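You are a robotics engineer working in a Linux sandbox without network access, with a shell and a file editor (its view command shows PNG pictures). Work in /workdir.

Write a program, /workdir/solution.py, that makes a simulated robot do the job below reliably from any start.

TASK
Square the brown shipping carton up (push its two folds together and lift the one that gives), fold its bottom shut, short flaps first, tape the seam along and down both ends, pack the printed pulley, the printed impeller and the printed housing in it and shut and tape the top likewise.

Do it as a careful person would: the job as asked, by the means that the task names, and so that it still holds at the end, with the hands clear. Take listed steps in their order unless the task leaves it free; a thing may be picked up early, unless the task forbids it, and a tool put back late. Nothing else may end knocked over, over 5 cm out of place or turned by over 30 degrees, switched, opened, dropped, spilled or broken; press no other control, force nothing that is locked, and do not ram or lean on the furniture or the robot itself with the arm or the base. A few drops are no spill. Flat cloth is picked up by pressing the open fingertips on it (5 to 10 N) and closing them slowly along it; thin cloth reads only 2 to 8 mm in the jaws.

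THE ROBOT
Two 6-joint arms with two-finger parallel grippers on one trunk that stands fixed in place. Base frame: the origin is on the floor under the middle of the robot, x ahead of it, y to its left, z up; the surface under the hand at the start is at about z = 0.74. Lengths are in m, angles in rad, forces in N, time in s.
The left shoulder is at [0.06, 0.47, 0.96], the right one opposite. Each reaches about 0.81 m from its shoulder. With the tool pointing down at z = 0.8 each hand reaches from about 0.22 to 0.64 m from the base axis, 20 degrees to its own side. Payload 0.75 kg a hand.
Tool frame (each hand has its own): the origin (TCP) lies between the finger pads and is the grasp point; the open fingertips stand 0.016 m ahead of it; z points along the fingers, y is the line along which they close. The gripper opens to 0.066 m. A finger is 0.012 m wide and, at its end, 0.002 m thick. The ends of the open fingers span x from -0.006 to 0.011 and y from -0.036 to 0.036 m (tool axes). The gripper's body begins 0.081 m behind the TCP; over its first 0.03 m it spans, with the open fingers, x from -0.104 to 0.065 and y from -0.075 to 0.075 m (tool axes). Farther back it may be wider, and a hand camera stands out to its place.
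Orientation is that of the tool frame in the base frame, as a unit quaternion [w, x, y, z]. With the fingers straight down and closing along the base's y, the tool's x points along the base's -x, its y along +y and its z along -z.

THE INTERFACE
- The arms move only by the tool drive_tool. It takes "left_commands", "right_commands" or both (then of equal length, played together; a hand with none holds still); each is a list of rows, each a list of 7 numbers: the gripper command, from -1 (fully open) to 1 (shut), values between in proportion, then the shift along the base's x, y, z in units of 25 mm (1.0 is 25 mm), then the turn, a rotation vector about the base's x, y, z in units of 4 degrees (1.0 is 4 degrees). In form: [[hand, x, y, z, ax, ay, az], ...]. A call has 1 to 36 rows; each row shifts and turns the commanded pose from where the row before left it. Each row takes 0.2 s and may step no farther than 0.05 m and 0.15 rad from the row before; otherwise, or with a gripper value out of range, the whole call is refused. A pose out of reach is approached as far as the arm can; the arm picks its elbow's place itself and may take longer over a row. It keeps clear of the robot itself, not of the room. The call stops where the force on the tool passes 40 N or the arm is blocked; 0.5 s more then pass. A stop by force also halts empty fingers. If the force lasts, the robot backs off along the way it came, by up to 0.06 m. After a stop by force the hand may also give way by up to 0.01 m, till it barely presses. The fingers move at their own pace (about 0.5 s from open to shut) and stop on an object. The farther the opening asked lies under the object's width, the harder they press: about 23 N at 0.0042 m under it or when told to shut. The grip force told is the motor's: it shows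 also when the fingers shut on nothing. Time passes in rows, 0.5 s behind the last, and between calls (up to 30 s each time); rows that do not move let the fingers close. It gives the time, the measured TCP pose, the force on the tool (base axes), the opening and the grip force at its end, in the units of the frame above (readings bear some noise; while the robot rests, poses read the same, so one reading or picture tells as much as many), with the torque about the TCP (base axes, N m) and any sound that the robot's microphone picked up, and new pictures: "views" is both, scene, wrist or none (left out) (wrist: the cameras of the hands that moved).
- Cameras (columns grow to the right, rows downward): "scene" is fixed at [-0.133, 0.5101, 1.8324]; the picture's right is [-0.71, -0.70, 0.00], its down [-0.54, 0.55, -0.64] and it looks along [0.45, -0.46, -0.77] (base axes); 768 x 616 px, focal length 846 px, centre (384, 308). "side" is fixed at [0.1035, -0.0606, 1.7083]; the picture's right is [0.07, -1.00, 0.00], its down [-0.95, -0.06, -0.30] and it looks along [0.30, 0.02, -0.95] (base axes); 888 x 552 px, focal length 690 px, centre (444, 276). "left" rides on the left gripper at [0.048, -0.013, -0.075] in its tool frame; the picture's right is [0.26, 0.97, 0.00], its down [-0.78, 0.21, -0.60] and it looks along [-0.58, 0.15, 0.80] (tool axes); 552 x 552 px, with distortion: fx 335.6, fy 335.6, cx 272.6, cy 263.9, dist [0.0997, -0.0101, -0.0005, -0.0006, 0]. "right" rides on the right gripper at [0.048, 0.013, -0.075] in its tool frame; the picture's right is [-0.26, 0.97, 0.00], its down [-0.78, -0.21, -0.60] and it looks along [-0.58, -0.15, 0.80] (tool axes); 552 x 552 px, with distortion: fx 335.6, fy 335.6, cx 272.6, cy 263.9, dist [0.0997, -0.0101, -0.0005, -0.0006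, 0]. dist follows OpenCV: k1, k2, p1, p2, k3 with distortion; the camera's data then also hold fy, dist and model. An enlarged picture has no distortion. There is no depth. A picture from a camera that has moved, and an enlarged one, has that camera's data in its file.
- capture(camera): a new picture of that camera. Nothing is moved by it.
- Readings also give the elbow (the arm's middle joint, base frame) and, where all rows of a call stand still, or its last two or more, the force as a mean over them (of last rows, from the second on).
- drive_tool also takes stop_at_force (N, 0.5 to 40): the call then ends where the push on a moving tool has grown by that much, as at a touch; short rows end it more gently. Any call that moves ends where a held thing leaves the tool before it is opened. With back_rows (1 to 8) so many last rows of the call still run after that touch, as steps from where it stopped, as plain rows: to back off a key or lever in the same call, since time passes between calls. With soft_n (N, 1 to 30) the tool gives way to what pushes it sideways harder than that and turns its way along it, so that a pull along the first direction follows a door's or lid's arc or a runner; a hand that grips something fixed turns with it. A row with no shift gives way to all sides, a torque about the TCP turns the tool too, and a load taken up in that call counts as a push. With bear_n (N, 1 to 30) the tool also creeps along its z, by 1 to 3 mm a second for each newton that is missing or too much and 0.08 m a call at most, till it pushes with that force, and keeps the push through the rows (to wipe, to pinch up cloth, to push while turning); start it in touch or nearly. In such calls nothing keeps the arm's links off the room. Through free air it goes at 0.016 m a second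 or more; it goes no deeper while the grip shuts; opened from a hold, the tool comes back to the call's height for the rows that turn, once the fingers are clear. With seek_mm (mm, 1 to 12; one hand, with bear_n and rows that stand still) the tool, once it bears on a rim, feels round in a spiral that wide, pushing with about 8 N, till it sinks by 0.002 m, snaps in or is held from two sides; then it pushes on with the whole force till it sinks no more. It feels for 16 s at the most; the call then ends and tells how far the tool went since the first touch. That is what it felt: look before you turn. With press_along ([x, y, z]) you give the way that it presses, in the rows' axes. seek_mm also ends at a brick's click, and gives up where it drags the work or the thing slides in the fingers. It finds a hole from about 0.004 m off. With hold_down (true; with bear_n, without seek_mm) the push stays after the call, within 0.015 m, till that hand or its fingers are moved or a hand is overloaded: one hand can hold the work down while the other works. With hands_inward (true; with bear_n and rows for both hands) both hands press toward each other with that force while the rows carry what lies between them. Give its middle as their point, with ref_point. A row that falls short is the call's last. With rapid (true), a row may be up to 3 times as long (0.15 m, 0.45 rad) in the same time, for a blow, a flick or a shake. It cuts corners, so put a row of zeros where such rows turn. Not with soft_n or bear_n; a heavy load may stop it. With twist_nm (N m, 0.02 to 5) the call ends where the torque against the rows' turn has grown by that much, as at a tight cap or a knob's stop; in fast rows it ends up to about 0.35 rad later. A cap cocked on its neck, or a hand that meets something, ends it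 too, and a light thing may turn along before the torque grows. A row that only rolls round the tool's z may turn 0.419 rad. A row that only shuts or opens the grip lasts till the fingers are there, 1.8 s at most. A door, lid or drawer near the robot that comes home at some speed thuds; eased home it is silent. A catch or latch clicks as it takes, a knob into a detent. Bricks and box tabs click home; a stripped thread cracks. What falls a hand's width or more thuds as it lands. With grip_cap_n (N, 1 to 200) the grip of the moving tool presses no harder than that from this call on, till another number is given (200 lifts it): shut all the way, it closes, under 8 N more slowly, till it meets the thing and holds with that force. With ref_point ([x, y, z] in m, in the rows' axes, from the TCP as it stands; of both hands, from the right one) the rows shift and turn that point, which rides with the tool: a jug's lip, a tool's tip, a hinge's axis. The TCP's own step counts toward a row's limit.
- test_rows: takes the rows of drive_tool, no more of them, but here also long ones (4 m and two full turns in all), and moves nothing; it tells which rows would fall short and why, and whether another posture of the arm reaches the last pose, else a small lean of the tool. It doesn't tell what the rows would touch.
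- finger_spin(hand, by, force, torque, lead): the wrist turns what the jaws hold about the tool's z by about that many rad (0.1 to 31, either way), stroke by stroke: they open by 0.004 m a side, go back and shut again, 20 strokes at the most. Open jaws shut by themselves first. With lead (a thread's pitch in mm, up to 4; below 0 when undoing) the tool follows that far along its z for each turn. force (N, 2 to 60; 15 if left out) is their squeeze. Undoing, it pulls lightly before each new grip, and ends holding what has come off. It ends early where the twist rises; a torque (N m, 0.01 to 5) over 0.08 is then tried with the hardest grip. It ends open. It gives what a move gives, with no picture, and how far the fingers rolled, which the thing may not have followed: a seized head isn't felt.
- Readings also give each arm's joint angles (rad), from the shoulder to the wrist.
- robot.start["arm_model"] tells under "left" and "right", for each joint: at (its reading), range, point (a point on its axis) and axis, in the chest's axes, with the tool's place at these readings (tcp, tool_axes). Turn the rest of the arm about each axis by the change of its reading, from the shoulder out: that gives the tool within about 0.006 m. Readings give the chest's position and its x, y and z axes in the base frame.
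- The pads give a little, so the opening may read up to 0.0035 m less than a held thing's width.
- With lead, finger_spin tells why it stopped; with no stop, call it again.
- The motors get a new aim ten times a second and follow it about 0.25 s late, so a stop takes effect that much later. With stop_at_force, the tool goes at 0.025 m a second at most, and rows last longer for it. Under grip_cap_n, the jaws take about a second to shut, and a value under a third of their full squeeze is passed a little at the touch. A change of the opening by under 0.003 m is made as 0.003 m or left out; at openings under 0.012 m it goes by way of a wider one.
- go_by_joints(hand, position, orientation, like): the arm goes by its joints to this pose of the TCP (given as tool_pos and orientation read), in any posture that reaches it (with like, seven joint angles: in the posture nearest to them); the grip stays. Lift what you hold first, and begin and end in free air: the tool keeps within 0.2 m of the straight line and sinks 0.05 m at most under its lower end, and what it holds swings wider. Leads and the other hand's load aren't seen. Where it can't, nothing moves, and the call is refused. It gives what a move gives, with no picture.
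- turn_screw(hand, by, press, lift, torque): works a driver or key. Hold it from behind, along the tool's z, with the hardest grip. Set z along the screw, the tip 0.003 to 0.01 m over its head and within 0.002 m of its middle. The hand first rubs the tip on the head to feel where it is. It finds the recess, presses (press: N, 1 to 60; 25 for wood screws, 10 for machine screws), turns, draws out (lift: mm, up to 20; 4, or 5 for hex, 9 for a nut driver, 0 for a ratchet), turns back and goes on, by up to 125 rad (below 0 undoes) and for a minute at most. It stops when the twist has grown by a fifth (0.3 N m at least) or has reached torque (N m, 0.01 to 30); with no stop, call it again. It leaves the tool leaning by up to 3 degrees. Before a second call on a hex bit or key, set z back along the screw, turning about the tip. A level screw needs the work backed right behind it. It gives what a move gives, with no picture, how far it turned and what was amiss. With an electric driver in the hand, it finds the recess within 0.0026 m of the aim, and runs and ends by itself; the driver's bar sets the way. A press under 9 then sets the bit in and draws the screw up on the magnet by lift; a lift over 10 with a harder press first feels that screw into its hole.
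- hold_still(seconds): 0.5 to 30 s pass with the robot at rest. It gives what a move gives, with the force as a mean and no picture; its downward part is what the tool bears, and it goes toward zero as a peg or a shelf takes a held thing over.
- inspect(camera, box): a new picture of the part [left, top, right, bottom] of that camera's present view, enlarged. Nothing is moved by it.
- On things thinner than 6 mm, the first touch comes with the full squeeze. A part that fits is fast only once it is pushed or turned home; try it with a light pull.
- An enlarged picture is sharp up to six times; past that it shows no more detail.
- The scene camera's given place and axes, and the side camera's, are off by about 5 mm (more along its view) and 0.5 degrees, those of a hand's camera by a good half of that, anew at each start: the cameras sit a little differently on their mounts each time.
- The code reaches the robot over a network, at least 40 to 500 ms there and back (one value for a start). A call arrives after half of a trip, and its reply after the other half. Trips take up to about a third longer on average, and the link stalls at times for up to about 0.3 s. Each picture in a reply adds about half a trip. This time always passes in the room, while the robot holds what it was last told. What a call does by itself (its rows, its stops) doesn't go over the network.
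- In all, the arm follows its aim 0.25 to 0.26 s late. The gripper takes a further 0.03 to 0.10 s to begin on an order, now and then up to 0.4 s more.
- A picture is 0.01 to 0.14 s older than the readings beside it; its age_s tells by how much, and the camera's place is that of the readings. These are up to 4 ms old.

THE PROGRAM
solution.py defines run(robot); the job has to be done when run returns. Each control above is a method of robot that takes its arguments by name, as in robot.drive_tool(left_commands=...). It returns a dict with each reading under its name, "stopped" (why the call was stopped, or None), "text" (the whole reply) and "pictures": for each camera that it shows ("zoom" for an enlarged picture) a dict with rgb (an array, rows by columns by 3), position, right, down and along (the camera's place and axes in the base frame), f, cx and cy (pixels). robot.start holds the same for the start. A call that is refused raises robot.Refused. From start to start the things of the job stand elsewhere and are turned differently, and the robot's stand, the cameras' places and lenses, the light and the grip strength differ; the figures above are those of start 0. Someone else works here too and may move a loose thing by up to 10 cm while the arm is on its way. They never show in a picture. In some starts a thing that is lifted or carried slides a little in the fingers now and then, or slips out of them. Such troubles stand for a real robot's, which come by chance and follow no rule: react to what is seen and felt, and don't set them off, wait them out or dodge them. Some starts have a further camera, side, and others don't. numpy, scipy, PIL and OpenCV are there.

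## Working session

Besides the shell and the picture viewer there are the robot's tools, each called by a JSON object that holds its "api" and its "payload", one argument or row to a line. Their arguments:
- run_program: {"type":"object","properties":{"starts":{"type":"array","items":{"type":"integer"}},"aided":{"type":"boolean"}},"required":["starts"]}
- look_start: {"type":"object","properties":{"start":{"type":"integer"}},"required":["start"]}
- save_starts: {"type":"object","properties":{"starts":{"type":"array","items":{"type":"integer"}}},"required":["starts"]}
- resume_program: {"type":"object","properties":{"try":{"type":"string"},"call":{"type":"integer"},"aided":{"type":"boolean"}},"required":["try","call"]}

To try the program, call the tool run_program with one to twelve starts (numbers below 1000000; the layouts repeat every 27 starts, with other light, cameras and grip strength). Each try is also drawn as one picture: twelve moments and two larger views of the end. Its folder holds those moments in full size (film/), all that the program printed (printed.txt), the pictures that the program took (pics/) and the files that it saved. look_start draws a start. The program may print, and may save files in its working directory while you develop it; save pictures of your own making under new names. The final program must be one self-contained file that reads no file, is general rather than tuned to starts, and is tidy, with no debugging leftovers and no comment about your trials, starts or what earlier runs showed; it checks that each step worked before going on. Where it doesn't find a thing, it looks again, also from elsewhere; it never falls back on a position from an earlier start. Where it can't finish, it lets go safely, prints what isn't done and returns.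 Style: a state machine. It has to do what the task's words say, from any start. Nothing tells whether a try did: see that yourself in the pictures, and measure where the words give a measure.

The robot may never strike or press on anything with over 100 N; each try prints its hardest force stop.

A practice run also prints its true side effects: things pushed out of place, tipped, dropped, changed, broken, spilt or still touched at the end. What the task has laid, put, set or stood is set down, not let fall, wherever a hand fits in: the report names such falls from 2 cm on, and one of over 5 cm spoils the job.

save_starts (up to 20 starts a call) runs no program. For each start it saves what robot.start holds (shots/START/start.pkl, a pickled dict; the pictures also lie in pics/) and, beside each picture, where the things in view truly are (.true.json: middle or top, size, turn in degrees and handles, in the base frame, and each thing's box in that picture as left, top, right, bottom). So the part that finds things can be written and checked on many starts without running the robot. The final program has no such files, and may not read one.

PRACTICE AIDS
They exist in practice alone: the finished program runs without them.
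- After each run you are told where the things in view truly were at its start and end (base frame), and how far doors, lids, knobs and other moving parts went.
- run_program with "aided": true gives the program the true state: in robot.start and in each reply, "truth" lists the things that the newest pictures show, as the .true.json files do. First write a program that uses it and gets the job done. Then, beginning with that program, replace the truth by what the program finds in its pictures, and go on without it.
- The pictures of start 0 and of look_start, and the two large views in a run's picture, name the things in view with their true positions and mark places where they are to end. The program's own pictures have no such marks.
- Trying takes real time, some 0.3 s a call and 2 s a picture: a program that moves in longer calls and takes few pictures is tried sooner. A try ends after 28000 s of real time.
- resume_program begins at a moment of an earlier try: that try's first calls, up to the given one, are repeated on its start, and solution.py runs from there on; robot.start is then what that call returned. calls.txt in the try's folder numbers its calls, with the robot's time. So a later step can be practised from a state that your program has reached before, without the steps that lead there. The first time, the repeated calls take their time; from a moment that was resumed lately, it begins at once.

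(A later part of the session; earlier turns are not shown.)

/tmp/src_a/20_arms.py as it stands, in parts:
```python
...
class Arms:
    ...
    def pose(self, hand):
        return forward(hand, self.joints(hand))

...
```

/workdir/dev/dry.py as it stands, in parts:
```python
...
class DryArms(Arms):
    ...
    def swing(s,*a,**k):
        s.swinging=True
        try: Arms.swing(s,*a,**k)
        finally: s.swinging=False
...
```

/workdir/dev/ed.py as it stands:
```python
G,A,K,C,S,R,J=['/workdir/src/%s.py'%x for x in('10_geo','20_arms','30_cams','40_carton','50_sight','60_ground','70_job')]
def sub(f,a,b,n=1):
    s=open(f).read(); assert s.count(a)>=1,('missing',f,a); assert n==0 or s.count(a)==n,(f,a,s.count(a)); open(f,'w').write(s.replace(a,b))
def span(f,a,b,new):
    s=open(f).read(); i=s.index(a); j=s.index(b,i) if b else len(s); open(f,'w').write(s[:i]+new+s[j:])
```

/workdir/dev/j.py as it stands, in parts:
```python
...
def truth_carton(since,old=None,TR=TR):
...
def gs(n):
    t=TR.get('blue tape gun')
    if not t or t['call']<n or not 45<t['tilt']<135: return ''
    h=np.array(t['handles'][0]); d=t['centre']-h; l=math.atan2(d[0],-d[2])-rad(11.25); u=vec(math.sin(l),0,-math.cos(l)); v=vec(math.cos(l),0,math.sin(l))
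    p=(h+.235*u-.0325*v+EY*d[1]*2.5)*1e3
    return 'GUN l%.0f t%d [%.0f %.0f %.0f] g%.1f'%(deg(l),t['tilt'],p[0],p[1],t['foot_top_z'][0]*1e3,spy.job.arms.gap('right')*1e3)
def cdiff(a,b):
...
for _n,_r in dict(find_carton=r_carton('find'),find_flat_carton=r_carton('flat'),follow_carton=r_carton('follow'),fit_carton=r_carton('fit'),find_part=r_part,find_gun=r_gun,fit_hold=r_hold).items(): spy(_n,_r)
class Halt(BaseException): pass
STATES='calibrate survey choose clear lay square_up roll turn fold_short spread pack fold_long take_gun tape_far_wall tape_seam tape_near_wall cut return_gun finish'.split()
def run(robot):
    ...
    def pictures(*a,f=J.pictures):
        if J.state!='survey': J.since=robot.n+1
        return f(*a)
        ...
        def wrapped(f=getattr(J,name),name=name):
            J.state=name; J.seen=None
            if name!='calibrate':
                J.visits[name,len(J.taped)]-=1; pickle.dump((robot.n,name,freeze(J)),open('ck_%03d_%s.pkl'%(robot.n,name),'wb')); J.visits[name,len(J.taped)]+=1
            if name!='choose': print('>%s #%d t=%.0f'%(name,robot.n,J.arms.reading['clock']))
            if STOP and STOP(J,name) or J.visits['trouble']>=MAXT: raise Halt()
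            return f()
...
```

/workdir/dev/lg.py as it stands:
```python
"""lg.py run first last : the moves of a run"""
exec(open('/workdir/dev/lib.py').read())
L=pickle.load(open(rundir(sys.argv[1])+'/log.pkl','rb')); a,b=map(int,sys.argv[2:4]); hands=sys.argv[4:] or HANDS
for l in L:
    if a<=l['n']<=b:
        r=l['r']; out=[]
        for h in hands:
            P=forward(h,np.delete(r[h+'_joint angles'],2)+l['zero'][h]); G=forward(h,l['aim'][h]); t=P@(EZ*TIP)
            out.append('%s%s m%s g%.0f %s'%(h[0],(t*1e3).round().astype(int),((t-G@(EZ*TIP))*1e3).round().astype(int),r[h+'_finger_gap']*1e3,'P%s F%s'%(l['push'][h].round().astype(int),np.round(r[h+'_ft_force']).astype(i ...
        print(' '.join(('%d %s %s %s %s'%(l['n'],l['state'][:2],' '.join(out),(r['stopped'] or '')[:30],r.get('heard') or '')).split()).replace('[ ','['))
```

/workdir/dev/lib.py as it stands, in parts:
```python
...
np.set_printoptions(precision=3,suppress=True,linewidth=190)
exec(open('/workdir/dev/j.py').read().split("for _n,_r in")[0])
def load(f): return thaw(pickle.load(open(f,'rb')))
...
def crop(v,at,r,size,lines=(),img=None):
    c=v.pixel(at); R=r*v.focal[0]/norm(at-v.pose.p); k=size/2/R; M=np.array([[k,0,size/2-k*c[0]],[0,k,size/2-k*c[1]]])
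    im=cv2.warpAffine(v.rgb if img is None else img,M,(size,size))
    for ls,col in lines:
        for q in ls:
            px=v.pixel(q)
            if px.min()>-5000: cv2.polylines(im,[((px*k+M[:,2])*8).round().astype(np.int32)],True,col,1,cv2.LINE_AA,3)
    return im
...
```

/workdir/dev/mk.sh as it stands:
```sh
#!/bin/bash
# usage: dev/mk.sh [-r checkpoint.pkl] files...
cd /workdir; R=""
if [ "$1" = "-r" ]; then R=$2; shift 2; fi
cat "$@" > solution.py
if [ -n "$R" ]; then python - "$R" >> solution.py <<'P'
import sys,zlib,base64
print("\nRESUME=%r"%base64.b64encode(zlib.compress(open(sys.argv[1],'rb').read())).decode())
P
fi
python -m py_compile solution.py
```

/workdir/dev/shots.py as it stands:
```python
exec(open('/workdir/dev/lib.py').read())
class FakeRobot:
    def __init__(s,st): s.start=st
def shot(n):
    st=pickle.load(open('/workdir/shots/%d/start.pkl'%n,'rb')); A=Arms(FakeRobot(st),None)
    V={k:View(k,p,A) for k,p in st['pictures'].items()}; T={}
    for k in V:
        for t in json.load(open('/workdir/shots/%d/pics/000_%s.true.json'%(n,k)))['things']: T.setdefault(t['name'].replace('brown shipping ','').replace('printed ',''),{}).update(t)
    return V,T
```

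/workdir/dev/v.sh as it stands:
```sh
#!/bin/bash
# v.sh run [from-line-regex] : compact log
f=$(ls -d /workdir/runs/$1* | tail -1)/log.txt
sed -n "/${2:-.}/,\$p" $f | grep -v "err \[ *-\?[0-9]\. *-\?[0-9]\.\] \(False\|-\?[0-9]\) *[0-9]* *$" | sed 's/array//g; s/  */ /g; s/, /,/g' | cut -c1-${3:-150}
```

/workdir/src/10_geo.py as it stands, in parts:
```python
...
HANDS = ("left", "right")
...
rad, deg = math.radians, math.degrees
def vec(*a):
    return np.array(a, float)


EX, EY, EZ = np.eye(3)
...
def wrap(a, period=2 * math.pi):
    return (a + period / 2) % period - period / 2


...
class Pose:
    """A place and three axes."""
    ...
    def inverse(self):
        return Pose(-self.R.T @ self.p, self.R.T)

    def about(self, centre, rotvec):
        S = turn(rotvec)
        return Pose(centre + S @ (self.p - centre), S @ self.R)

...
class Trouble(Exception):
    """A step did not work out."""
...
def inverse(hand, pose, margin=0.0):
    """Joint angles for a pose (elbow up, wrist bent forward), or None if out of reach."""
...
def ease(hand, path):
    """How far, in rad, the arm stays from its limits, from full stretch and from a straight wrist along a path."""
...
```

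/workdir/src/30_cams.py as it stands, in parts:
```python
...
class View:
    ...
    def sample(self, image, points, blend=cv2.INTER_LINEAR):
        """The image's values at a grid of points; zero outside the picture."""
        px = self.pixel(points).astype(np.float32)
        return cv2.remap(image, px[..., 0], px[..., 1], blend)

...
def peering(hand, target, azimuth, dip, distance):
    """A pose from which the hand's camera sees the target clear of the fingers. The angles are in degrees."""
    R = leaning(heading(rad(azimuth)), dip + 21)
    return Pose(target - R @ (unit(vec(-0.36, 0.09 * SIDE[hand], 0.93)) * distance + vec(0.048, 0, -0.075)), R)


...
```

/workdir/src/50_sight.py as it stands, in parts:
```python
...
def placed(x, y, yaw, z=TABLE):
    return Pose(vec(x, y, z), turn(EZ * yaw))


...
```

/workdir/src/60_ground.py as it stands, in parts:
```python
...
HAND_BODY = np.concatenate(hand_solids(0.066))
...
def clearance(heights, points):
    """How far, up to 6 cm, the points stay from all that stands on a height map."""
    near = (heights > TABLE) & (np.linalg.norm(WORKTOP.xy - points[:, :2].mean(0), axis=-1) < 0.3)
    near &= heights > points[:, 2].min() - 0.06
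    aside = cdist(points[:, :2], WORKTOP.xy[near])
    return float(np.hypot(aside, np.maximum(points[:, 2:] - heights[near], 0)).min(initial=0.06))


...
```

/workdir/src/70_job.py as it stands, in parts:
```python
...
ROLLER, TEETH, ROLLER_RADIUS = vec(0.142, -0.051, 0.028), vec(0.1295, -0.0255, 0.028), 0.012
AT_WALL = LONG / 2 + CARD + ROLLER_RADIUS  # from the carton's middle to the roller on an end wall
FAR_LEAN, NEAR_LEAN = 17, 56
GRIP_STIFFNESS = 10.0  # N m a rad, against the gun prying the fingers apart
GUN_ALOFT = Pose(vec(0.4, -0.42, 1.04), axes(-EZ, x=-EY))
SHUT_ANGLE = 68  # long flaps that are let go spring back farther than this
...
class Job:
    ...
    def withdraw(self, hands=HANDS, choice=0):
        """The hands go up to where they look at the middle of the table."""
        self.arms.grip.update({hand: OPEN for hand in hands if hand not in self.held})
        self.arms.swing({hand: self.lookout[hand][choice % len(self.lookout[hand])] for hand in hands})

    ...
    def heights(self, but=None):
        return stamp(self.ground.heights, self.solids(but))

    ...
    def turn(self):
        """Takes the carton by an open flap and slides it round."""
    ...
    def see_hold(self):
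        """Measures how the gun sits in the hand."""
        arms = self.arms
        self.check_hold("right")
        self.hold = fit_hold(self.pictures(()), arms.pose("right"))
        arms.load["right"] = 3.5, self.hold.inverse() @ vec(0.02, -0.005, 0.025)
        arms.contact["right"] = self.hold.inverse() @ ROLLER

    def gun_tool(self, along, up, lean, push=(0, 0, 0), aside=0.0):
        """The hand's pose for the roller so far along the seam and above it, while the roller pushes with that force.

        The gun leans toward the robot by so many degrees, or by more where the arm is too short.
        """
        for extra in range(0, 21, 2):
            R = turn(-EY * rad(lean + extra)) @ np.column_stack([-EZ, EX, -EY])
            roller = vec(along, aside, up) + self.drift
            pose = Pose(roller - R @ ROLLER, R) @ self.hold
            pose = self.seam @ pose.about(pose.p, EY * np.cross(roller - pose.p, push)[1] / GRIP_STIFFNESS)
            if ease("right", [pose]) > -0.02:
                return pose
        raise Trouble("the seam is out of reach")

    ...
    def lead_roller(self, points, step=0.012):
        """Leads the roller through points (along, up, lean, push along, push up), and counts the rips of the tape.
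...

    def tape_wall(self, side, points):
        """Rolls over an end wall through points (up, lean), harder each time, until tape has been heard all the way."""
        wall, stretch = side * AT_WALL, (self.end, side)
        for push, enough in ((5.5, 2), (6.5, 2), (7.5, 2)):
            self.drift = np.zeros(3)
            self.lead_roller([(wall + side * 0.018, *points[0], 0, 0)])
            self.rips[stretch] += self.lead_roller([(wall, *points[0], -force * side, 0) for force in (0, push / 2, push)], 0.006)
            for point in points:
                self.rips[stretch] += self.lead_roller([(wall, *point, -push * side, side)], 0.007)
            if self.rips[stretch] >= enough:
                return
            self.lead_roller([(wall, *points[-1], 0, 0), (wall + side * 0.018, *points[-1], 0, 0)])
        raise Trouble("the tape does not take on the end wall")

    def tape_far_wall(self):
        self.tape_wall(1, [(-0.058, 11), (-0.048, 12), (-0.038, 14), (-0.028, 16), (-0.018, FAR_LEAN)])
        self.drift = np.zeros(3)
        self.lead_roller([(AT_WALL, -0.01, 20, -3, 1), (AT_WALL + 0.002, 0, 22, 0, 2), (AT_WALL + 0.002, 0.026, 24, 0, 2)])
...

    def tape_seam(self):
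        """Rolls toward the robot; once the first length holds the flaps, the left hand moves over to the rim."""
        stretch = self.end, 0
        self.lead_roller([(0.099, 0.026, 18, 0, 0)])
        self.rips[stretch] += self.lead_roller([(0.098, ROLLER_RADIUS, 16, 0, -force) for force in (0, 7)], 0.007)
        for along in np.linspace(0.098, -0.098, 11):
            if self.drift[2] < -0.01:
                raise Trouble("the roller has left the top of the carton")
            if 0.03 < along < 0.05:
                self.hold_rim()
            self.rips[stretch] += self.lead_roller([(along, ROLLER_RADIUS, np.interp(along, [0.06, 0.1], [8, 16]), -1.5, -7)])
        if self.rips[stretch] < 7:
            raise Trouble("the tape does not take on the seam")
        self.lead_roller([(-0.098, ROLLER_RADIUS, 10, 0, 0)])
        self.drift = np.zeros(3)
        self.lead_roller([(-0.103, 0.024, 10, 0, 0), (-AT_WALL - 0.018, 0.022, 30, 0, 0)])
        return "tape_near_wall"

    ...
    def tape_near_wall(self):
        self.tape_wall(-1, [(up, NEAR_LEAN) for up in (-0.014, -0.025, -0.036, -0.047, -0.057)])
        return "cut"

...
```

```bash
cd /workdir && export OMP_NUM_THREADS=1 && cat > /tmp/e4.py <<'E'
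exec(open('/workdir/dev/ed.py').read())
span(J,'    def tape_wall(','    def tape_seam(','''    def tape_wall(self, side, points):
        """Rolls over an end wall through points (up, lean), and again more firmly if no tape was heard to run."""
        wall = side * AT_WALL
        for push in (5.5, 6.5):
            self.lead_roller([(wall + side * 0.018, *points[0], 0, 0)])
            rips = self.lead_roller([(wall, *points[0], -force * side, 0) for force in (0, push / 2, push)], 0.006)
            if rips + sum(self.lead_roller([(wall, *point, -push * side, side)], 0.007) for point in points[1:]):
                return
            self.lead_roller([(wall, *points[-1], 0, 0), (wall + side * 0.018, *points[-1], 0, 0)])
        raise Trouble("the tape does not take on the end wall")

    def tape_far_wall(self):
        self.tape_wall(1, [(-0.058, 11), (-0.048, 12), (-0.038, 14), (-0.028, 16), (-0.018, FAR_LEAN), (-0.008, FAR_LEAN)])
        self.lead_roller([(AT_WALL, -0.006, 20, 0, 1), (AT_WALL + 0.002, 0, 22, 0, 2), (AT_WALL + 0.002, 0.026, 24, 0, 2)])
        return "tape_seam"

''')
D='/workdir/dev/j.py'
sub(D,"class Halt(","""def look_tape(J):
    J.withdraw(); J.pictures(); C=truth_carton(J.since,J.true) or J.carton; A=J.arms; rows=[]
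    yaw=wrap(C.yaw,math.pi); S=placed(*C.pose.p[:2],yaw,C.pose.p[2]+.053)
    for side in (1,-1):
        t=S@vec(side*.1135,0,-.035); best=[]
        for h,az,dip,d in itertools.product(HANDS,(-50,-25,0,25,50),(30,45,60),(.18,.24)):
            P=peering(h,t,90+90*side+az,dip,d)
            if ease(h,[P])>.05 and clearance(J.heights(),P@HAND_BODY)>.02: best.append((math.cos(rad(az))*math.cos(rad(dip)),h,P))
        if not best: continue
        _,h,P=max(best,key=lambda b:b[0]); A.swing({h:P},rest=2); v=J.pictures([h],False)[0]; J.withdraw([h])
        y,z=np.meshgrid(np.linspace(-.08,.08,480)*side,np.linspace(.01,-.11,360)); im=v.sample(v.rgb,S@np.stack([0*y+side*.1135,y,z],-1))
        im=np.clip(im*(140/max(im[60:300].mean(),10)),0,255).astype(np.uint8)
        for k in range(0,11): im[30+30*k,:12+12*(k%5==0)]=255
        rows.append(im)
    v=J.pictures(())[-1]; x,y=np.meshgrid(np.linspace(-.13,.13,480),np.linspace(.0975,-.0975,360)); rows.append(v.sample(v.rgb,S@np.stack([x,y,0*x],-1)))
    cv2.imwrite('tape_%d.png'%J.robot.n,np.hstack(rows)[...,::-1])
class Halt(""")
E
python /tmp/e4.py; cat > dev/x.py <<'E'
TRACE=('tape_far_wall','tape_seam','tape_near_wall','cut'); TRACE_ROWS=36; MAXT=1
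TRACE_IF=lambda J: True
def STOP(J,name):
    if name=='choose' and 'right' not in J.held: look_tape(J); return True
E
sed -i "s/if STOP and STOP(J,name) or J.visits\['trouble'\]>=MAXT: raise Halt()/if STOP and STOP(J,name) or J.visits['trouble']>=MAXT: raise Halt()/" dev/j.py
dev/mk.sh -r runs/055_start123/ck_312_tape_far_wall.pkl src/*.py dev/j.py dev/x.py
```

```text
(no output)
```

{"api": "resume_program", "payload": {
  "try": "055_start123",
  "call": 312,
  "aided": true
}}

```text
start 123: the program ran to its end; ended at 692 s after 102 calls; force stops 0; side effects: order gun is still touched; picture: runs/057_start123/film.png
truly, at the start (base frame, m): brown shipping carton middle [0.37, -0.095, 0.742], turned -90.0 degrees; printed pulley middle [0.282, 0.121, 0.755], turned -2.0 degrees; brown shipping carton inside top [0.325, -0.095, 0.818], turned -90.0 degrees; printed impeller middle [0.585, 0.117, 0.754], turned 124.0 degrees; printed housing middle [0.429, 0.256, 0.757], turned -140.0 degrees; brown shipping carton back wall middle [0.37, -0.245, 0.751], turned to 178.0 degrees (shut 90.0, open 0.0); brown shipping carton right wall middle [0.37, -0.28, 0.744], turned to 2.0 degrees (shut 90.0, open 0.0); brown shipping carton back bottom flap middle [0.281, -0.245, 0.751], turned to 0.0 degrees (shut 90.0, open 0.0); brown shipping carton back top flap middle [0.459, -0.245, 0.751], turned to 0.0 degrees (shut 90.0, open 0.0); brown shipping carton right bottom flap middle [0.285, -0.28, 0.744], turned to -0.0 degrees (shut 90.0, open 0.0); brown shipping carton right top flap middle [0.455, -0.28, 0.744], turned to -0.0 degrees (shut 90.0, open 0.0); brown shipping carton left wall middle [0.37, -0.06, 0.748], turned to 2.0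 degrees (shut 90.0, open 0.0); brown shipping carton front bottom flap middle [0.281, -0.095, 0.742], turned to 0.0 degrees (shut 90.0, open 0.0); brown shipping carton front top flap middle [0.459, -0.095, 0.742], turned to 0.0 degrees (shut 90.0, open 0.0); brown shipping carton left bottom flap middle [0.285, -0.06, 0.748], turned to 0.0 degrees (shut 90.0, open 0.0); brown shipping carton left top flap middle [0.455, -0.06, 0.748], turned to 0.0 degrees (shut 90.0, open 0.0)
truly, at the end (base frame, m): brown shipping carton middle [0.363, 0.041, 0.866], turned -179.0 degrees; printed pulley middle [0.249, 0.347, 0.755], turned 43.0 degrees; brown shipping carton inside top [0.365, -0.036, 0.911], turned -179.0 degrees; printed impeller middle [0.312, 0.437, 0.754], turned 64.0 degrees; printed housing middle [0.343, 0.345, 0.757], turned -74.0 degrees; blue tape gun middle [0.115, -0.07, 0.979], turned -3.0 degrees; brown shipping carton front bottom flap middle [0.364, 0.003, 0.917], turned to 90.3 degrees (shut 90.0, open 0.0); brown shipping carton right bottom flap middle [0.288, -0.039, 0.912], turned to 92.3 degrees (shut 90.0, open 0.0); brown shipping carton left bottom flap middle [0.436, -0.033, 0.912], turned to 91.5 degrees (shut 90.0, open 0.0); brown shipping carton back bottom flap middle [0.36, -0.074, 0.917], turned to 90.0 degrees (shut 90.0, open 0.0); brown shipping carton right wall middle [0.25, -0.038, 0.866], turned to 87.6 degrees (shut 90.0, open 0.0); brown shipping carton left wall middle [0.474, -0.033, 0.866], turned to 87.6 degrees (shut 90.0, open 0.0); brown shipping carton back wall middle [0.361, -0.113, 0.866], turned to 92.4 degrees (shut 90.0, open 0.0); brown shipping carton right top flap middle [0.25, -0.038, 0.782], turned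 to 0.0 degrees (shut 90.0, open 0.0); brown shipping carton left top flap middle [0.474, -0.033, 0.782], turned to 0.0 degrees (shut 90.0, open 0.0); brown shipping carton back top flap middle [0.361, -0.113, 0.778], turned to -0.9 degrees (shut 90.0, open 0.0)
truly, parts that move: brown shipping carton back wall turns from 90 (shut) to 0 (open) degrees: 178 at the start, 92.4 to 178 on the way, 92.4 at the end; brown shipping carton right wall turns from 90 (shut) to 0 (open) degrees: 2 at the start, 2 to 87.6 on the way, 87.6 at the end; brown shipping carton back bottom flap turns from 90 (shut) to 0 (open) degrees: 0 at the start, 0 to 90.4 on the way, 90 at the end; brown shipping carton back top flap turns from 90 (shut) to 0 (open) degrees: 0 at the start, -2.6 to 0 on the way, -0.9 at the end; brown shipping carton right bottom flap turns from 90 (shut) to 0 (open) degrees: -0 at the start, -0 to 92.4 on the way, 92.3 at the end; brown shipping carton right top flap turns from 90 (shut) to 0 (open) degrees: -0 at the start, -0 to -0 on the way, 0 at the end; brown shipping carton left wall turns from 90 (shut) to 0 (open) degrees: 2 at the start, 2 to 87.6 on the way, 87.6 at the end; brown shipping carton front bottom flap turns from 90 (shut) to 0 (open) degrees: 0 at the start, 0 to 90.4 on the way, 90.3 at the end
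END choose #414 t=692 troubles 1
```

```bash
cd /workdir; dev/v.sh 057 . 190 | sed 's/sq8[0-9] f\[9[0-9],9[0-9],9[0-9],9[0-9]\]//; s/\[ /[/g; s/P\[[-0-9 ]*\] r/r/'
```

```text
>tape_far_wall #312 t=574
 #313 l[340 -42 922] m[0 3 -1] r[504 -32 860] m[-3 2 -1] P[0 0 0] BOT(362,-37) y2  GUN l10 t92 [499 -17 842] g21.8 
 #315 l[339 -42 922] m[-1 2 -1] r[460 -27 866] m[-8 9 4] P[-5 0 0] BOT(362,-38) y1  GUN l10 t90 [486 -17 846] g24.0 
 #317 l[340 -42 921] m[-1 2 -2] r[458 -32 867] m[-8 9 -2] P[-5 0 1] BOT(362,-38) y1  GUN l11 t90 [486 -26 847] g24.3 
 #319 l[339 -43 921] m[-1 2 -1] r[459 -40 877] m[-8 4 -4] P[-5 0 1] BOT(362,-38) y1  GUN l13 t90 [488 -34 858] g24.3 
 #321 l[339 -42 921] m[-1 2 -2] r[458 -39 889] m[-8 3 -3] P[-5 0 1] BOT(362,-38) y1  GUN l15 t89 [487 -32 870] g24.3 
 #323 l[339 -42 921] m[-1 2 -2] r[455 -33 901] m[-11 6 -2] P[-5 0 1] BOT(362,-38) y1  GUN l17 t88 [486 -26 883] g24.3 rip
 #325 l[339 -42 921] m[-1 2 -2] r[455 -32 915] m[-12 9 3] P[-5 0 1] BOT(362,-38) y1  GUN l17 t88 [484 -26 896] g24.6 rip
 #327 l[339 -42 921] m[-1 2 -1] r[493 -41 944] m[2 1 -1] P[0 0 2] BOT(362,-38) y1  GUN l23 t90 [491 -34 922] g21.8 
>tape_seam #328 t=593
 #329 l[339 -42 921] m[-1 2 -2] r[459 -39 943] m[-1 1 -1] P[0 0 0] BOT(362,-38) y1  GUN l17 t90 [455 -33 921] g21.8 
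 #331 l[339 -42 921] m[-1 2 -2] r[458 -33 937] m[1 4 6] P[0 0 -7] BOT(362,-38) y1  GUN l16 t91 [456 -28 915] g21.8 rip
 #333 l[339 -42 921] m[-1 2 -2] r[445 -35 937] m[-6 4 2] P[-1 0 -7] BOT(362,-38) y1  GUN l12 t90 [442 -30 916] g21.8 rip
 #335 l[339 -42 921] m[-1 2 -2] r[430 -36 938] m[-7 4 1] P[-1 0 -7] BOT(362,-38) y1  GUN l9 t90 [427 -33 916] g21.8 rip
 #337 l[340 -42 921] m[-1 2 -2] r[416 -39 937] m[-6 2 0] P[-1 0 -7] BOT(362,-38) y1  GUN l5 t90 [411 -33 917] g21.8 rip
 #339 l[341 -46 928] m[1 -2 5] r[415 -38 938] m[-6 2 0] P[-1 0 -7] BOT(362,-38) y1  GUN l6 t90 [414 -33 917] g21.8 
 #341 l[331 -24 950] m[1 1 -3] r[415 -38 937] m[-6 2 0] P[-1 0 -7] BOT(362,-38) y1  GUN l5 t90 [412 -33 917] g21.8 
 #343 l[359 30 949] m[-2 0 0] r[415 -39 938] m[-6 1 0] P[-1 0 -7] BOT(362,-38) y1  GUN l5 t90 [412 -36 917] g21.8 
 #345 l[362 20 926] m[1 0 2] r[416 -39 938] m[-6 2 0] P[-1 0 -7] BOT(362,-38) y1  GUN l5 t90 [412 -36 917] g21.8 
 #347 l[361 23 923] m[0 3 -1] r[415 -38 938] m[-6 2 0] P[-1 0 -7] BOT(362,-35) y1  GUN l5 t90 [412 -33 917] g21.8 
 #349 l[361 23 924] m[0 3 0] r[415 -38 938] m[-6 2 0] P[-1 0 -7] BOT(362,-35) y1  GUN l5 t90 [412 -33 917] g21.8 
 #351 l[361 23 923] m[0 3 0] r[398 -38 937] m[-4 2 0] P[-1 0 -7] BOT(362,-35) y1  GUN l5 t90 [394 -34 917] g21.8 rip
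 #353 l[361 23 923] m[0 3 0] r[378 -38 937] m[-4 1 0] P[-1 0 -7] BOT(361,-35) y1  GUN l5 t90 [373 -35 917] g21.8 rip
 #355 l[361 23 923] m[0 4 -1] r[356 -39 937] m[-5 1 0] P[-1 0 -7] BOT(361,-35) y1  GUN l5 t90 [352 -35 917] g21.8 rip
 #357 l[361 23 923] m[0 4 -1] r[337 -39 937] m[-5 0 0] P[-1 0 -7] BOT(361,-35) y1  GUN l6 t90 [335 -38 917] g21.8 rip
 #359 l[361 23 923] m[0 4 -1] r[319 -39 937] m[-3 0 -1] P[-1 0 -7] BOT(361,-35) y1  GUN l5 t90 [314 -38 917] g21.8 rip
 #361 l[361 23 923] m[0 4 -1] r[297 -39 938] m[-5 0 1] P[-1 0 -7] BOT(361,-34) y1  GUN l5 t90 [293 -37 917] g21.8 rip
 #363 l[361 23 923] m[0 4 -1] r[278 -41 937] m[-5 -1 0] P[-1 0 -7] BOT(361,-34) y1  GUN l5 t90 [274 -40 917] g21.8 rip
 #365 l[361 24 923] m[0 4 -1] r[258 -40 937] m[-6 0 0] P[-1 0 -7] BOT(361,-34) y1  GUN l5 t90 [254 -40 917] g21.8 rip
 #367 l[361 24 923] m[0 4 -1] r[269 -38 937] m[-1 2 0] P[0 0 0] BOT(361,-35) y1  GUN l9 t90 [266 -37 916] g21.8 
 #369 l[362 24 923] m[1 4 0] r[222 -42 941] m[3 -2 -1] P[0 0 0] BOT(361,-34) y1  GUN l29 t88 [219 -46 916] g21.8 
>tape_near_wall #370 t=641
 #371 l[362 24 923] m[1 4 0] r[221 -39 911] m[3 1 5] P[0 0 0] BOT(361,-35) y1  GUN l56 t88 [220 -39 887] g21.8 
 #373 l[361 24 923] m[0 4 -1] r[252 -38 924] m[8 3 10] P[5 0 0] BOT(361,-35) y1  GUN l53 t92 [233 -60 878] g23.7 
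 #375 l[360 24 923] m[-1 4 0] r[253 -42 905] m[9 0 9] P[5 0 -1] BOT(361,-35) y1  GUN l52 t91 [233 -66 859] g23.7 
 #377 l[360 23 923] m[-1 4 0] r[254 -42 892] m[10 -1 8] P[5 0 -1] BOT(362,-34) y1  GUN l52 t91 [234 -66 845] g23.7 
 #379 l[361 24 923] m[0 4 0] r[254 -42 880] m[10 -2 7] P[5 0 -1] BOT(362,-34) y1  GUN l52 t91 [232 -67 834] g23.7 
 #381 l[361 24 923] m[0 4 -1] r[253 -40 871] m[9 -2 7] P[5 0 -1] BOT(362,-34) y1  GUN l52 t91 [234 -64 824] g23.7 
 #383 l[361 24 923] m[0 4 -1] r[220 -36 861] m[2 3 5] P[0 0 0] BOT(362,-34) y2  GUN l49 t92 [202 -60 817] g23.4 snap
 #385 l[361 24 923] m[0 4 0] r[221 -39 906] m[4 2 7] P[0 0 0] BOT(362,-34) y2  GUN l49 t92 [202 -62 866] g23.0 
 #387 l[360 24 923] m[-1 4 -1] r[256 -40 925] m[11 2 13] P[6 0 0] BOT(362,-34) y2  GUN l53 t93 [233 -70 872] g24.6 
 #389 l[360 24 923] m[-1 4 -1] r[258 -44 906] m[12 -3 11] P[6 0 -1] BOT(362,-34) y2  GUN l52 t93 [232 -74 853] g24.6 
 #391 l[360 24 923] m[-1 4 -1] r[257 -41 892] m[11 -2 8] P[6 0 -1] BOT(362,-34) y2  GUN l52 t93 [233 -72 839] g24.6 
 #393 l[361 24 923] m[0 4 -1] r[258 -41 882] m[12 -3 8] P[6 0 -1] BOT(362,-34) y2  GUN l51 t93 [231 -71 829] g24.6 
 #395 l[360 24 924] m[-1 4 0] r[258 -41 873] m[12 -4 8] P[6 0 -1] BOT(362,-34) y2  GUN l51 t93 [231 -73 820] g24.6 
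 #397 l[361 24 924] m[0 4 0] r[221 -35 859] m[4 2 5] P[0 0 0] BOT(362,-34) y2  GUN l48 t92 [202 -59 815] g23.4 
tape_near_wall: the tape does not take on the end wall
 #399 l[361 24 924] m[0 4 0] r[221 -34 859] m[3 3 5] P[0 0 0] BOT(362,-34) y2  GUN l48 t92 [201 -61 815] g23.4 
 #401 l[361 24 924] m[0 4 0] r[207 -54 875] m[3 3 5] P[0 0 0] BOT(362,-34) y2  GUN l50 t92 [189 -80 832] g23.0 
 #403 l[361 24 924] m[0 4 0] r[208 -55 875] m[3 1 5] P[0 0 0] BOT(362,-34) y2  GUN l50 t92 [189 -80 832] g23.0 
 #406 l[363 20 927] m[2 0 3] r[208 -55 875] m[3 1 5] P[0 0 0] BOT(362,-36) y1  GUN l50 t92 [192 -80 832] g23.0 
 #408 l[363 20 927] m[2 0 3] r[208 -55 875] m[3 1 5] P[0 0 0] BOT(362,-36) y1  GUN l50 t92 [192 -80 832] g23.0 
 #410 l[359 44 944] m[-2 -1 -1] r[208 -55 875] m[3 1 5] P[0 0 0] BOT(362,-36) y1  GUN l50 t92 [190 -78 832] g23.0 
 #412 l[359 44 989] m[-1 -1 0] r[207 -54 875] m[3 2 5] P[0 0 0] BOT(362,-36) y1  GUN l50 t92 [190 -78 832] g23.0 
HALT
END #414 t=692 cpu=110
```

```bash
cd /workdir && export OMP_NUM_THREADS=1 && cat > /tmp/e5.py <<'E'
exec(open('/workdir/dev/ed.py').read())
sub(J,'''GRIP_STIFFNESS = 10.0  # N m a rad, against the gun prying the fingers apart
''','''GUN_WEIGHT, GUN_MIDDLE = 3.5, vec(0.02, -0.005, 0.025)
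GRIP_STIFFNESS = 5.0  # N m a rad: a load on the roller turns the gun about the fingers' length
''')
sub(J,'''            roller = vec(along, aside, up) + self.drift
            pose = Pose(roller - R @ ROLLER, R) @ self.hold
            pose = self.seam @ pose.about(pose.p, EY * np.cross(roller - pose.p, push)[1] / GRIP_STIFFNESS)
''','''            torque = np.cross(R @ (ROLLER - self.hold.p), push) + np.cross(R @ (GUN_MIDDLE - self.hold.p), EZ * GUN_WEIGHT)
            gun = Pose(vec(along, aside, up) + self.drift - R @ ROLLER, R)
            pose = self.seam @ gun @ self.hold @ Pose(np.zeros(3), turn(EZ * torque[1] / GRIP_STIFFNESS))
''')
sub(J,'arms.load["right"] = 3.5, self.hold.inverse() @ vec(0.02, -0.005, 0.025)','arms.load["right"] = GUN_WEIGHT, self.hold.inverse() @ GUN_MIDDLE')
sub(J,'''        self.drift = np.zeros(3)
        self.lead_roller([(-0.103, 0.024''','''        self.seam, self.drift = self.seam + self.drift * EZ, np.zeros(3)
        self.lead_roller([(-0.103, 0.024''')
sub(J,"self.lead_roller([(wall, *point, -push * side, side)], 0.007)","self.lead_roller([(wall, *point, -push * side, 0)], 0.007)")
sub(J,"(-0.014, -0.025, -0.036, -0.047, -0.057)","(-0.012, -0.022, -0.032, -0.042, -0.052)")
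D='/workdir/dev/j.py'
sub(D,"'GUN l%.0f t%d [","'GUN l%.0f t%d y%d [")
sub(D,"%(deg(l),t['tilt'],","%(deg(l),t['tilt'],t['yaw'],")
E
python /tmp/e5.py; python dev/dry.py 9; cat > dev/x.py <<'E'
TRACE=('tape_far_wall','tape_near_wall','cut'); TRACE_ROWS=36; MAXT=2
TRACE_IF=lambda J: not J.laid and J.visits['trouble']==0
def STOP(J,name):
    if name=='choose' and 'right' not in J.held: look_tape(J); return True
E
dev/mk.sh -r runs/055_start123/ck_312_tape_far_wall.pkl src/*.py dev/j.py dev/x.py
```

```text
-- 9 The carton is packed and taped shut.
extra lean {-20: 1, -58: 1, -6: 1, -12: 8, -22: 8, -32: 8, -42: 8, -52: 2} t=854 mid 0.375 shelf 0.34 edge 0.19 depth 0.55 clear lay .. pack pack pack ..
   tape_far_wall2 {'ground': 0.005}
   tape_seam2 {'q5': 0.259}
```

{"api": "resume_program", "payload": {
  "try": "055_start123",
  "call": 312,
  "aided": true
}}

```text
start 123: the program ran to its end; ended at 718 s after 94 calls; force stops 0; side effects: none; picture: runs/058_start123/film.png
truly, at the start (base frame, m): brown shipping carton middle [0.37, -0.095, 0.742], turned -90.0 degrees; printed pulley middle [0.282, 0.121, 0.755], turned -2.0 degrees; brown shipping carton inside top [0.325, -0.095, 0.818], turned -90.0 degrees; printed impeller middle [0.585, 0.117, 0.754], turned 124.0 degrees; printed housing middle [0.429, 0.256, 0.757], turned -140.0 degrees; brown shipping carton back wall middle [0.37, -0.245, 0.751], turned to 178.0 degrees (shut 90.0, open 0.0); brown shipping carton right wall middle [0.37, -0.28, 0.744], turned to 2.0 degrees (shut 90.0, open 0.0); brown shipping carton back bottom flap middle [0.281, -0.245, 0.751], turned to 0.0 degrees (shut 90.0, open 0.0); brown shipping carton back top flap middle [0.459,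 -0.245, 0.751], turned to 0.0 degrees (shut 90.0, open 0.0); brown shipping carton right bottom flap middle [0.285, -0.28, 0.744], turned to -0.0 degrees (shut 90.0, open 0.0); brown shipping carton right top flap middle [0.455, -0.28, 0.744], turned to -0.0 degrees (shut 90.0, open 0.0); brown shipping carton left wall middle [0.37, -0.06, 0.748], turned to 2.0 degrees (shut 90.0, open 0.0); brown shipping carton front bottom flap middle [0.281, -0.095, 0.742], turned to 0.0 degrees (shut 90.0, open 0.0); brown shipping carton front top flap middle [0.459, -0.095, 0.742], turned to 0.0 degrees (shut 90.0, open 0.0); brown shipping carton left bottom flap middle [0.285, -0.06, 0.748], turned to 0.0 degrees (shut 90.0, open 0.0); brown shipping carton left top flap middle [0.455, -0.06, 0.748], turned to 0.0 degrees (shut 90.0, open 0.0)
truly, at the end (base frame, m): brown shipping carton middle [0.404, 0.023, 0.866], turned -157.0 degrees; printed pulley middle [0.249, 0.347, 0.755], turned 43.0 degrees; brown shipping carton inside top [0.433, -0.048, 0.911], turned -157.0 degrees; printed impeller middle [0.312, 0.437, 0.754], turned 64.0 degrees; printed housing middle [0.343, 0.345, 0.757], turned -74.0 degrees; brown shipping carton right wall middle [0.327, -0.092, 0.866], turned to 87.7 degrees (shut 90.0, open 0.0); brown shipping carton right bottom flap middle [0.363, -0.079, 0.912], turned to 92.2 degrees (shut 90.0, open 0.0); brown shipping carton front bottom flap middle [0.419, -0.013, 0.917], turned to 90.3 degrees (shut 90.0, open 0.0); brown shipping carton right top flap middle [0.327, -0.092, 0.782], turned to 0.0 degrees (shut 90.0, open 0.0); brown shipping carton back bottom flap middle [0.443, -0.086, 0.917], turned to 90.0 degrees (shut 90.0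, open 0.0); brown shipping carton left bottom flap middle [0.498, -0.02, 0.912], turned to 91.5 degrees (shut 90.0, open 0.0); brown shipping carton back wall middle [0.457, -0.122, 0.866], turned to 92.3 degrees (shut 90.0, open 0.0); brown shipping carton front top flap middle [0.404, 0.022, 0.778], turned to 1.4 degrees (shut 90.0, open 0.0); brown shipping carton left wall middle [0.534, -0.007, 0.866], turned to 87.7 degrees (shut 90.0, open 0.0); red scrap tray middle [0.49, 0.38, 0.754], turned -90.0 degrees; brown shipping carton back top flap middle [0.458, -0.122, 0.778], turned to -0.5 degrees (shut 90.0, open 0.0)
truly, parts that move: brown shipping carton back wall turns from 90 (shut) to 0 (open) degrees: 178 at the start, 92.3 to 178 on the way, 92.3 at the end; brown shipping carton right wall turns from 90 (shut) to 0 (open) degrees: 2 at the start, 2 to 87.7 on the way, 87.7 at the end; brown shipping carton back bottom flap turns from 90 (shut) to 0 (open) degrees: 0 at the start, 0 to 90.4 on the way, 90 at the end; brown shipping carton back top flap turns from 90 (shut) to 0 (open) degrees: 0 at the start, -2.4 to 0 on the way, -0.5 at the end; brown shipping carton right bottom flap turns from 90 (shut) to 0 (open) degrees: -0 at the start, -0 to 92.4 on the way, 92.2 at the end; brown shipping carton right top flap turns from 90 (shut) to 0 (open) degrees: -0 at the start, -0 to -0 on the way, 0 at the end; brown shipping carton left wall turns from 90 (shut) to 0 (open) degrees: 2 at the start, 2 to 87.7 on the way, 87.7 at the end; brown shipping carton front bottom flap turns from 90 (shut) to 0 (open) degrees: 0 at the start, 0 to 90.4 on the way, 90.3 at the end
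END choose #406 t=717 troubles 1
```

```bash
cd /workdir; dev/v.sh 058 . 190 | sed 's/sq8[0-9] f\[9[0-9],9[0-9],9[0-9],9[0-9]\]//; s/\[ /[/g; s/l\[.*P\[[-0-9 ]*\] r/r/'; ls runs/058*/tape*
```

```text
>tape_far_wall #312 t=574
 #313 r[509 -33 861] m[0 1 -1] P[0 0 0] BOT(362,-37) y2  GUN l11 t92 y15 [504 -15 842] g21.8 
 #315 r[452 -23 859] m[-8 6 -4] P[-5 0 0] BOT(362,-38) y1  GUN l11 t89 y-2 [486 -32 837] g25.6 
 #317 r[450 -27 869] m[-9 7 -5] P[-5 0 0] BOT(362,-38) y2  GUN l12 t89 y-2 [487 -36 847] g25.6 
 #319 r[450 -30 879] m[-10 6 -6] P[-5 0 0] BOT(362,-38) y2  GUN l13 t89 y-2 [486 -40 857] g25.6 rip
 #321 r[450 -30 890] m[-11 5 -5] P[-5 0 0] BOT(362,-38) y2  GUN l16 t88 y-3 [486 -39 869] g25.6 
 #323 r[450 -30 898] m[-10 6 -6] P[-5 0 0] BOT(362,-38) y2  GUN l16 t88 y-1 [484 -38 880] g25.6 rip
 #325 r[449 -30 915] m[-11 6 0] P[-5 0 0] BOT(362,-38) y2  GUN l17 t88 y-1 [484 -40 897] g25.6 rip
 #327 r[499 -40 949] m[3 2 -1] P[0 0 2] BOT(362,-38) y1  GUN l26 t89 y5 [498 -32 925] g21.8 
>tape_seam #328 t=593
>tape_near_wall #349 t=628
 #350 r[224 -40 920] m[2 2 5] P[0 0 0] BOT(362,-35) y2  GUN l58 t86 y2 [225 -39 895] g21.8 
 #352 r[254 -38 940] m[1 5 10] P[5 0 0] BOT(362,-34) y1  GUN l55 t87 y-4 [233 -62 889] g24.6 
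 #354 r[255 -38 927] m[0 7 11] P[5 0 0] BOT(362,-33) y2  GUN l55 t88 y-5 [233 -63 875] g25.0 
 #356 r[256 -42 913] m[1 6 9] P[5 0 0] BOT(362,-33) y1  GUN l55 t88 y-5 [234 -68 860] g25.0 
 #358 r[255 -42 903] m[1 6 9] P[5 0 0] BOT(362,-33) y2  GUN l55 t88 y-5 [234 -68 850] g25.0 
 #360 r[255 -43 892] m[1 5 9] P[5 0 0] BOT(362,-33) y2  GUN l55 t87 y-5 [234 -69 840] g25.0 
 #362 r[227 -44 872] m[4 3 5] P[0 0 0] BOT(362,-34) y2  GUN l53 t91 y-1 [214 -59 833] g22.4 
 #364 r[225 -42 915] m[3 3 6] P[0 0 0] BOT(362,-34) y2  GUN l52 t91 y-1 [211 -57 875] g22.4 
 #366 r[259 -42 940] m[4 4 10] P[6 0 0] BOT(362,-34) y2  GUN l55 t90 y-5 [235 -68 883] g26.2 
 #368 r[259 -40 929] m[2 6 11] P[6 0 0] BOT(363,-33) y2  GUN l54 t90 y-6 [234 -72 870] g26.6 
 #370 r[259 -41 917] m[2 6 10] P[6 0 0] BOT(363,-33) y2  GUN l55 t90 y-6 [235 -74 857] g26.6 
 #372 r[260 -43 906] m[3 4 10] P[6 0 0] BOT(363,-33) y2  GUN l54 t90 y-6 [235 -72 847] g26.6 
 #374 r[260 -42 896] m[3 5 10] P[6 0 0] BOT(363,-33) y2  GUN l54 t90 y-6 [235 -74 837] g26.6 
 #376 r[226 -42 870] m[2 3 4] P[0 0 0] BOT(363,-33) y2  GUN l52 t92 y0 [216 -58 829] g22.4 
tape_near_wall: the tape does not take on the end wall
>return_gun #386 t=676
 gun #396 (([437.,-488.]),5.7) | true ([0.437,-0.484,0.769],8.0,0)
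HALT
END #406 t=717 cpu=112
runs/058_start123/tape_406.png
```

View /workdir/runs/058_start123/tape_406.png

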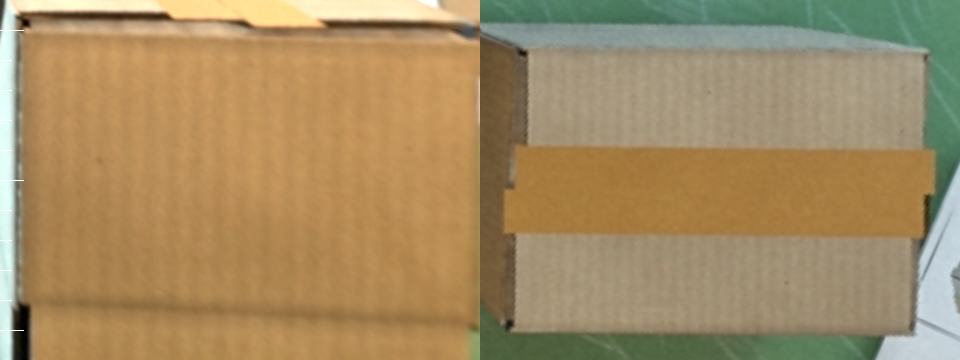

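```bash
cd /workdir && python dev/lg.py 058 328 400 right | cut -c1-110 | awk '{printf "%s | ", $0; if (NR%2==0) print ""}'; ls runs/058_start123/pics | grep png | sed -n 1,60p | tr '\n' ' '
```

```text
329 ta r[433 -22 1131] m[0 0 -2] g22 | 330 ta r[439 -16 1123] m[-1 2 3] g22 P[0 0 -7] F[0 0 8] rip | 
331 ta r[436 -17 1124] m[-4 2 3] g22 P[-1 0 -7] F[-8 -8 0] rip | 332 ta r[432 -17 1125] m[-5 3 1] g22 P[-1 0 -7] F[-8 -7 -1] rip | 
333 ta r[427 -17 1124] m[-5 3 -1] g22 P[-1 0 -7] F[-10 -7 -2] rip | 334 ta r[427 -17 1124] m[-5 3 0] g22 P[-1 0 -7] F[-9 -6 -1] | 
335 ta r[427 -18 1125] m[-5 3 0] g22 P[-1 0 -7] F[-8 -8 -1] | 336 ta r[428 -17 1125] m[-4 4 0] g22 P[-1 0 -7] F[-6 -5 -1] | 
337 ta r[428 -17 1125] m[-4 4 0] g22 P[-1 0 -7] F[-5 -5 0] | 338 ta r[428 -17 1124] m[-4 4 0] g22 P[-1 0 -7] F[-3 -2 2] | 
339 ta r[428 -17 1124] m[-4 4 0] g22 P[-1 0 -7] F[-2 -1 4] | 340 ta r[411 -19 1124] m[-2 2 -1] g22 P[-1 0 -7] F[10 7 9] rip | 
341 ta r[389 -20 1124] m[-3 1 0] g22 P[-1 0 -7] F[9 7 9] rip | 342 ta r[369 -19 1124] m[-3 1 0] g22 P[-1 0 -7] F[9 7 8] rip | 
343 ta r[349 -20 1124] m[-4 0 0] g22 P[-1 0 -7] F[9 7 7] rip | 344 ta r[331 -20 1124] m[-3 1 0] g22 P[-1 0 -7] F[8 6 8] rip | 
345 ta r[311 -21 1125] m[-3 0 0] g22 P[-1 0 -7] F[7 7 7] rip | 346 ta r[291 -21 1125] m[-4 0 0] g22 P[-1 0 -7] F[6 6 7] rip | 
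347 ta r[271 -22 1125] m[-4 0 0] g22 P[-1 0 -7] F[7 7 7] rip | 348 ta r[269 -22 1124] m[1 1 -1] g22 | 
349 ta r[155 -25 1119] m[1 0 -1] g22 | 350 ta r[81 -24 1042] m[0 1 1] g22 | 
352 ta r[97 -24 1042] m[-3 2 5] g25 P[5 0 0] F[-10 9 -5] | 354 ta r[97 -25 1027] m[-5 3 4] g25 P[5 0 0] F[-10 0 2] | 
356 ta r[98 -27 1014] m[-3 3 3] g25 P[5 0 0] F[-8 1 2] | 358 ta r[97 -28 1004] m[-4 3 3] g25 P[5 0 0] F[-7 1 1] | 
360 ta r[98 -28 993] m[-4 2 2] g25 P[5 0 0] F[-7 1 1] | 362 ta r[84 -29 993] m[0 2 1] g22 | 
364 ta r[82 -27 1037] m[1 2 3] g22 | 366 ta r[99 -27 1038] m[0 1 4] g26 P[6 0 0] F[-10 6 -6] | 
368 ta r[99 -26 1026] m[-3 3 4] g27 P[6 0 0] F[-10 -1 1] | 370 ta r[99 -27 1013] m[-3 2 3] g27 P[6 0 0] F[-11 0 2] | 
372 ta r[100 -28 1003] m[-2 2 2] g27 P[6 0 0] F[-10 0 2] | 374 ta r[99 -27 992] m[-2 2 2] g27 P[6 0 0] F[-9 0 0] | 
376 ta r[84 -27 992] m[0 3 2] g22 | 378 ta r[84 -27 993] m[0 3 2] g22 | 
379 ta r[67 -47 1006] m[0 2 2] g22 | 380 ta r[66 -47 1006] m[0 1 2] g22 | 
381 ta r[66 -47 1007] m[-1 2 2] g22 | 382 ta r[65 -46 1006] m[-2 3 2] g22 | 
383 ta r[65 -46 1006] m[-2 3 2] g22 | 384 ta r[65 -46 1006] m[-2 3 2] g22 | 
385 ta r[65 -46 1006] m[-2 3 2] g22 | 386 ta r[65 -46 1006] m[-2 3 2] g22 | 
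387 re r[400 -421 1027] m[0 -1 3] g22 snap | 388 re r[445 -504 986] m[2 0 -2] g22 | 
389 re r[443 -505 910] m[0 -1 -3] g22 | 390 re r[377 -514 747] m[-1 -2 -2] g22 | 
391 re r[375 -514 745] m[-3 -2 -4] g50 | 392 re r[380 -514 869] m[2 -2 0] g50 | 
393 re r[328 -453 1023] m[1 -1 3] g66 | 397 ch r[150 -92 1010] m[-2 2 0] g66 | 
362_side.png 364_side.png 366_side.png 368_side.png 370_side.png 372_side.png 374_side.png 376_side.png 400_side.png 403_side.png 405_side.png 407_side.png 409_side.png 411_side.png 413_side.png 415_side.png 417_side.png 419_side.png 421_side.png 423_side.png 425_side.png 427_side.png 445_right.png 446_scene.png 447_side.png 449_left.png 450_right.png 451_scene.png 452_side.png 454_right.png 456_scene.png 457_side.png 
```

```bash
cd /workdir && python - <<'E'
from PIL import Image
import json,numpy as np
ims=[]
for n in (400,403,405,409,413):
    j=json.load(open('runs/058_start123/pics/%d_side.json'%n)); im=Image.open('runs/058_start123/pics/%d_side.png'%n)
    R=np.array([j['right'],j['down'],j['along']]); d=R@(np.array([.19,-.04,.95])-j['position']); c=d[:2]/d[2]*j['f']+[j['cx'],j['cy']]
    ims.append(im.crop((int(c[0]-90),int(c[1]-120),int(c[0]+110),int(c[1]+110))).resize((500,575),Image.LANCZOS))
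W=Image.new('RGB',(1500,575)); [W.paste(ims[i],(500*k,0)) for k,i in enumerate((0,1,3))]; W.save('/tmp/o.png')
E
```

```text
(no output)
```

View /tmp/o.png

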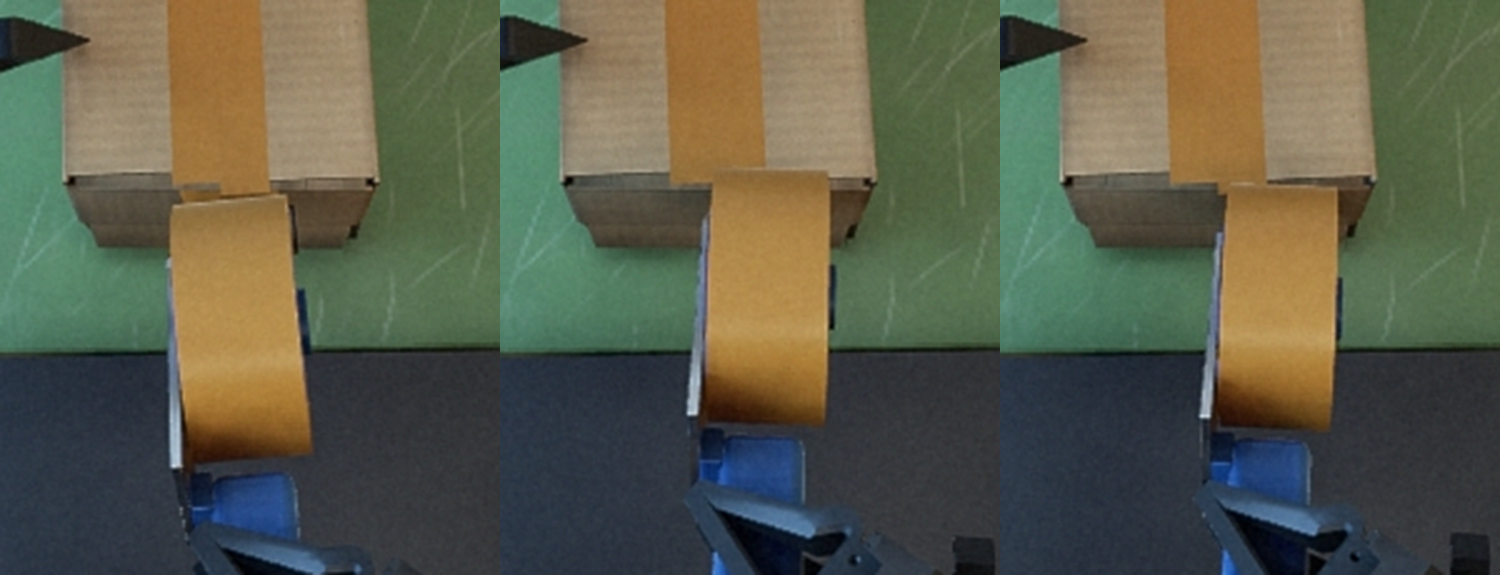

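```bash
cd /workdir && export OMP_NUM_THREADS=1 && cat > /tmp/e6.py <<'E'
exec(open('/workdir/dev/ed.py').read())
span(J,'    def tape_wall(','        self.lead_roller([(AT_WALL, -0.006, 20','''    def tape_wall(self, side, points):
        """Presses the roller on an end wall until the tape is heard to take, and rolls through points (up, lean)."""
        wall = side * AT_WALL
        self.lead_roller([(wall + side * 0.018, *points[0], 0, 0)])
        for push in np.arange(2, 6.6, 0.75):
            if self.lead_roller([(wall, *points[0], -push * side, 0)], 0.006):
                break
        if not sum(self.lead_roller([(wall, *point, -(push + 0.7) * side, 0)], 0.007) for point in points[1:]):
            raise Trouble("the tape does not take on the end wall")

    def tape_far_wall(self):
        self.tape_wall(1, [(-0.043, 9), (-0.034, 10), (-0.025, 12), (-0.016, 15), (-0.008, FAR_LEAN)])
''')
E
python /tmp/e6.py; python dev/dry.py 9;  dev/mk.sh -r runs/055_start123/ck_312_tape_far_wall.pkl src/*.py dev/j.py dev/x.py
```

```text
-- 9 The carton is packed and taped shut.
extra lean {-20: 1, -43: 1, -6: 1, -12: 4, -22: 5, -32: 5, -42: 5, -52: 2} t=848 mid 0.375 shelf 0.34 edge 0.19 depth 0.55 clear lay .. pack pack pack ..
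   tape_far_wall2 {'ground': 0.007}
   tape_seam2 {'q5': 0.259}
```

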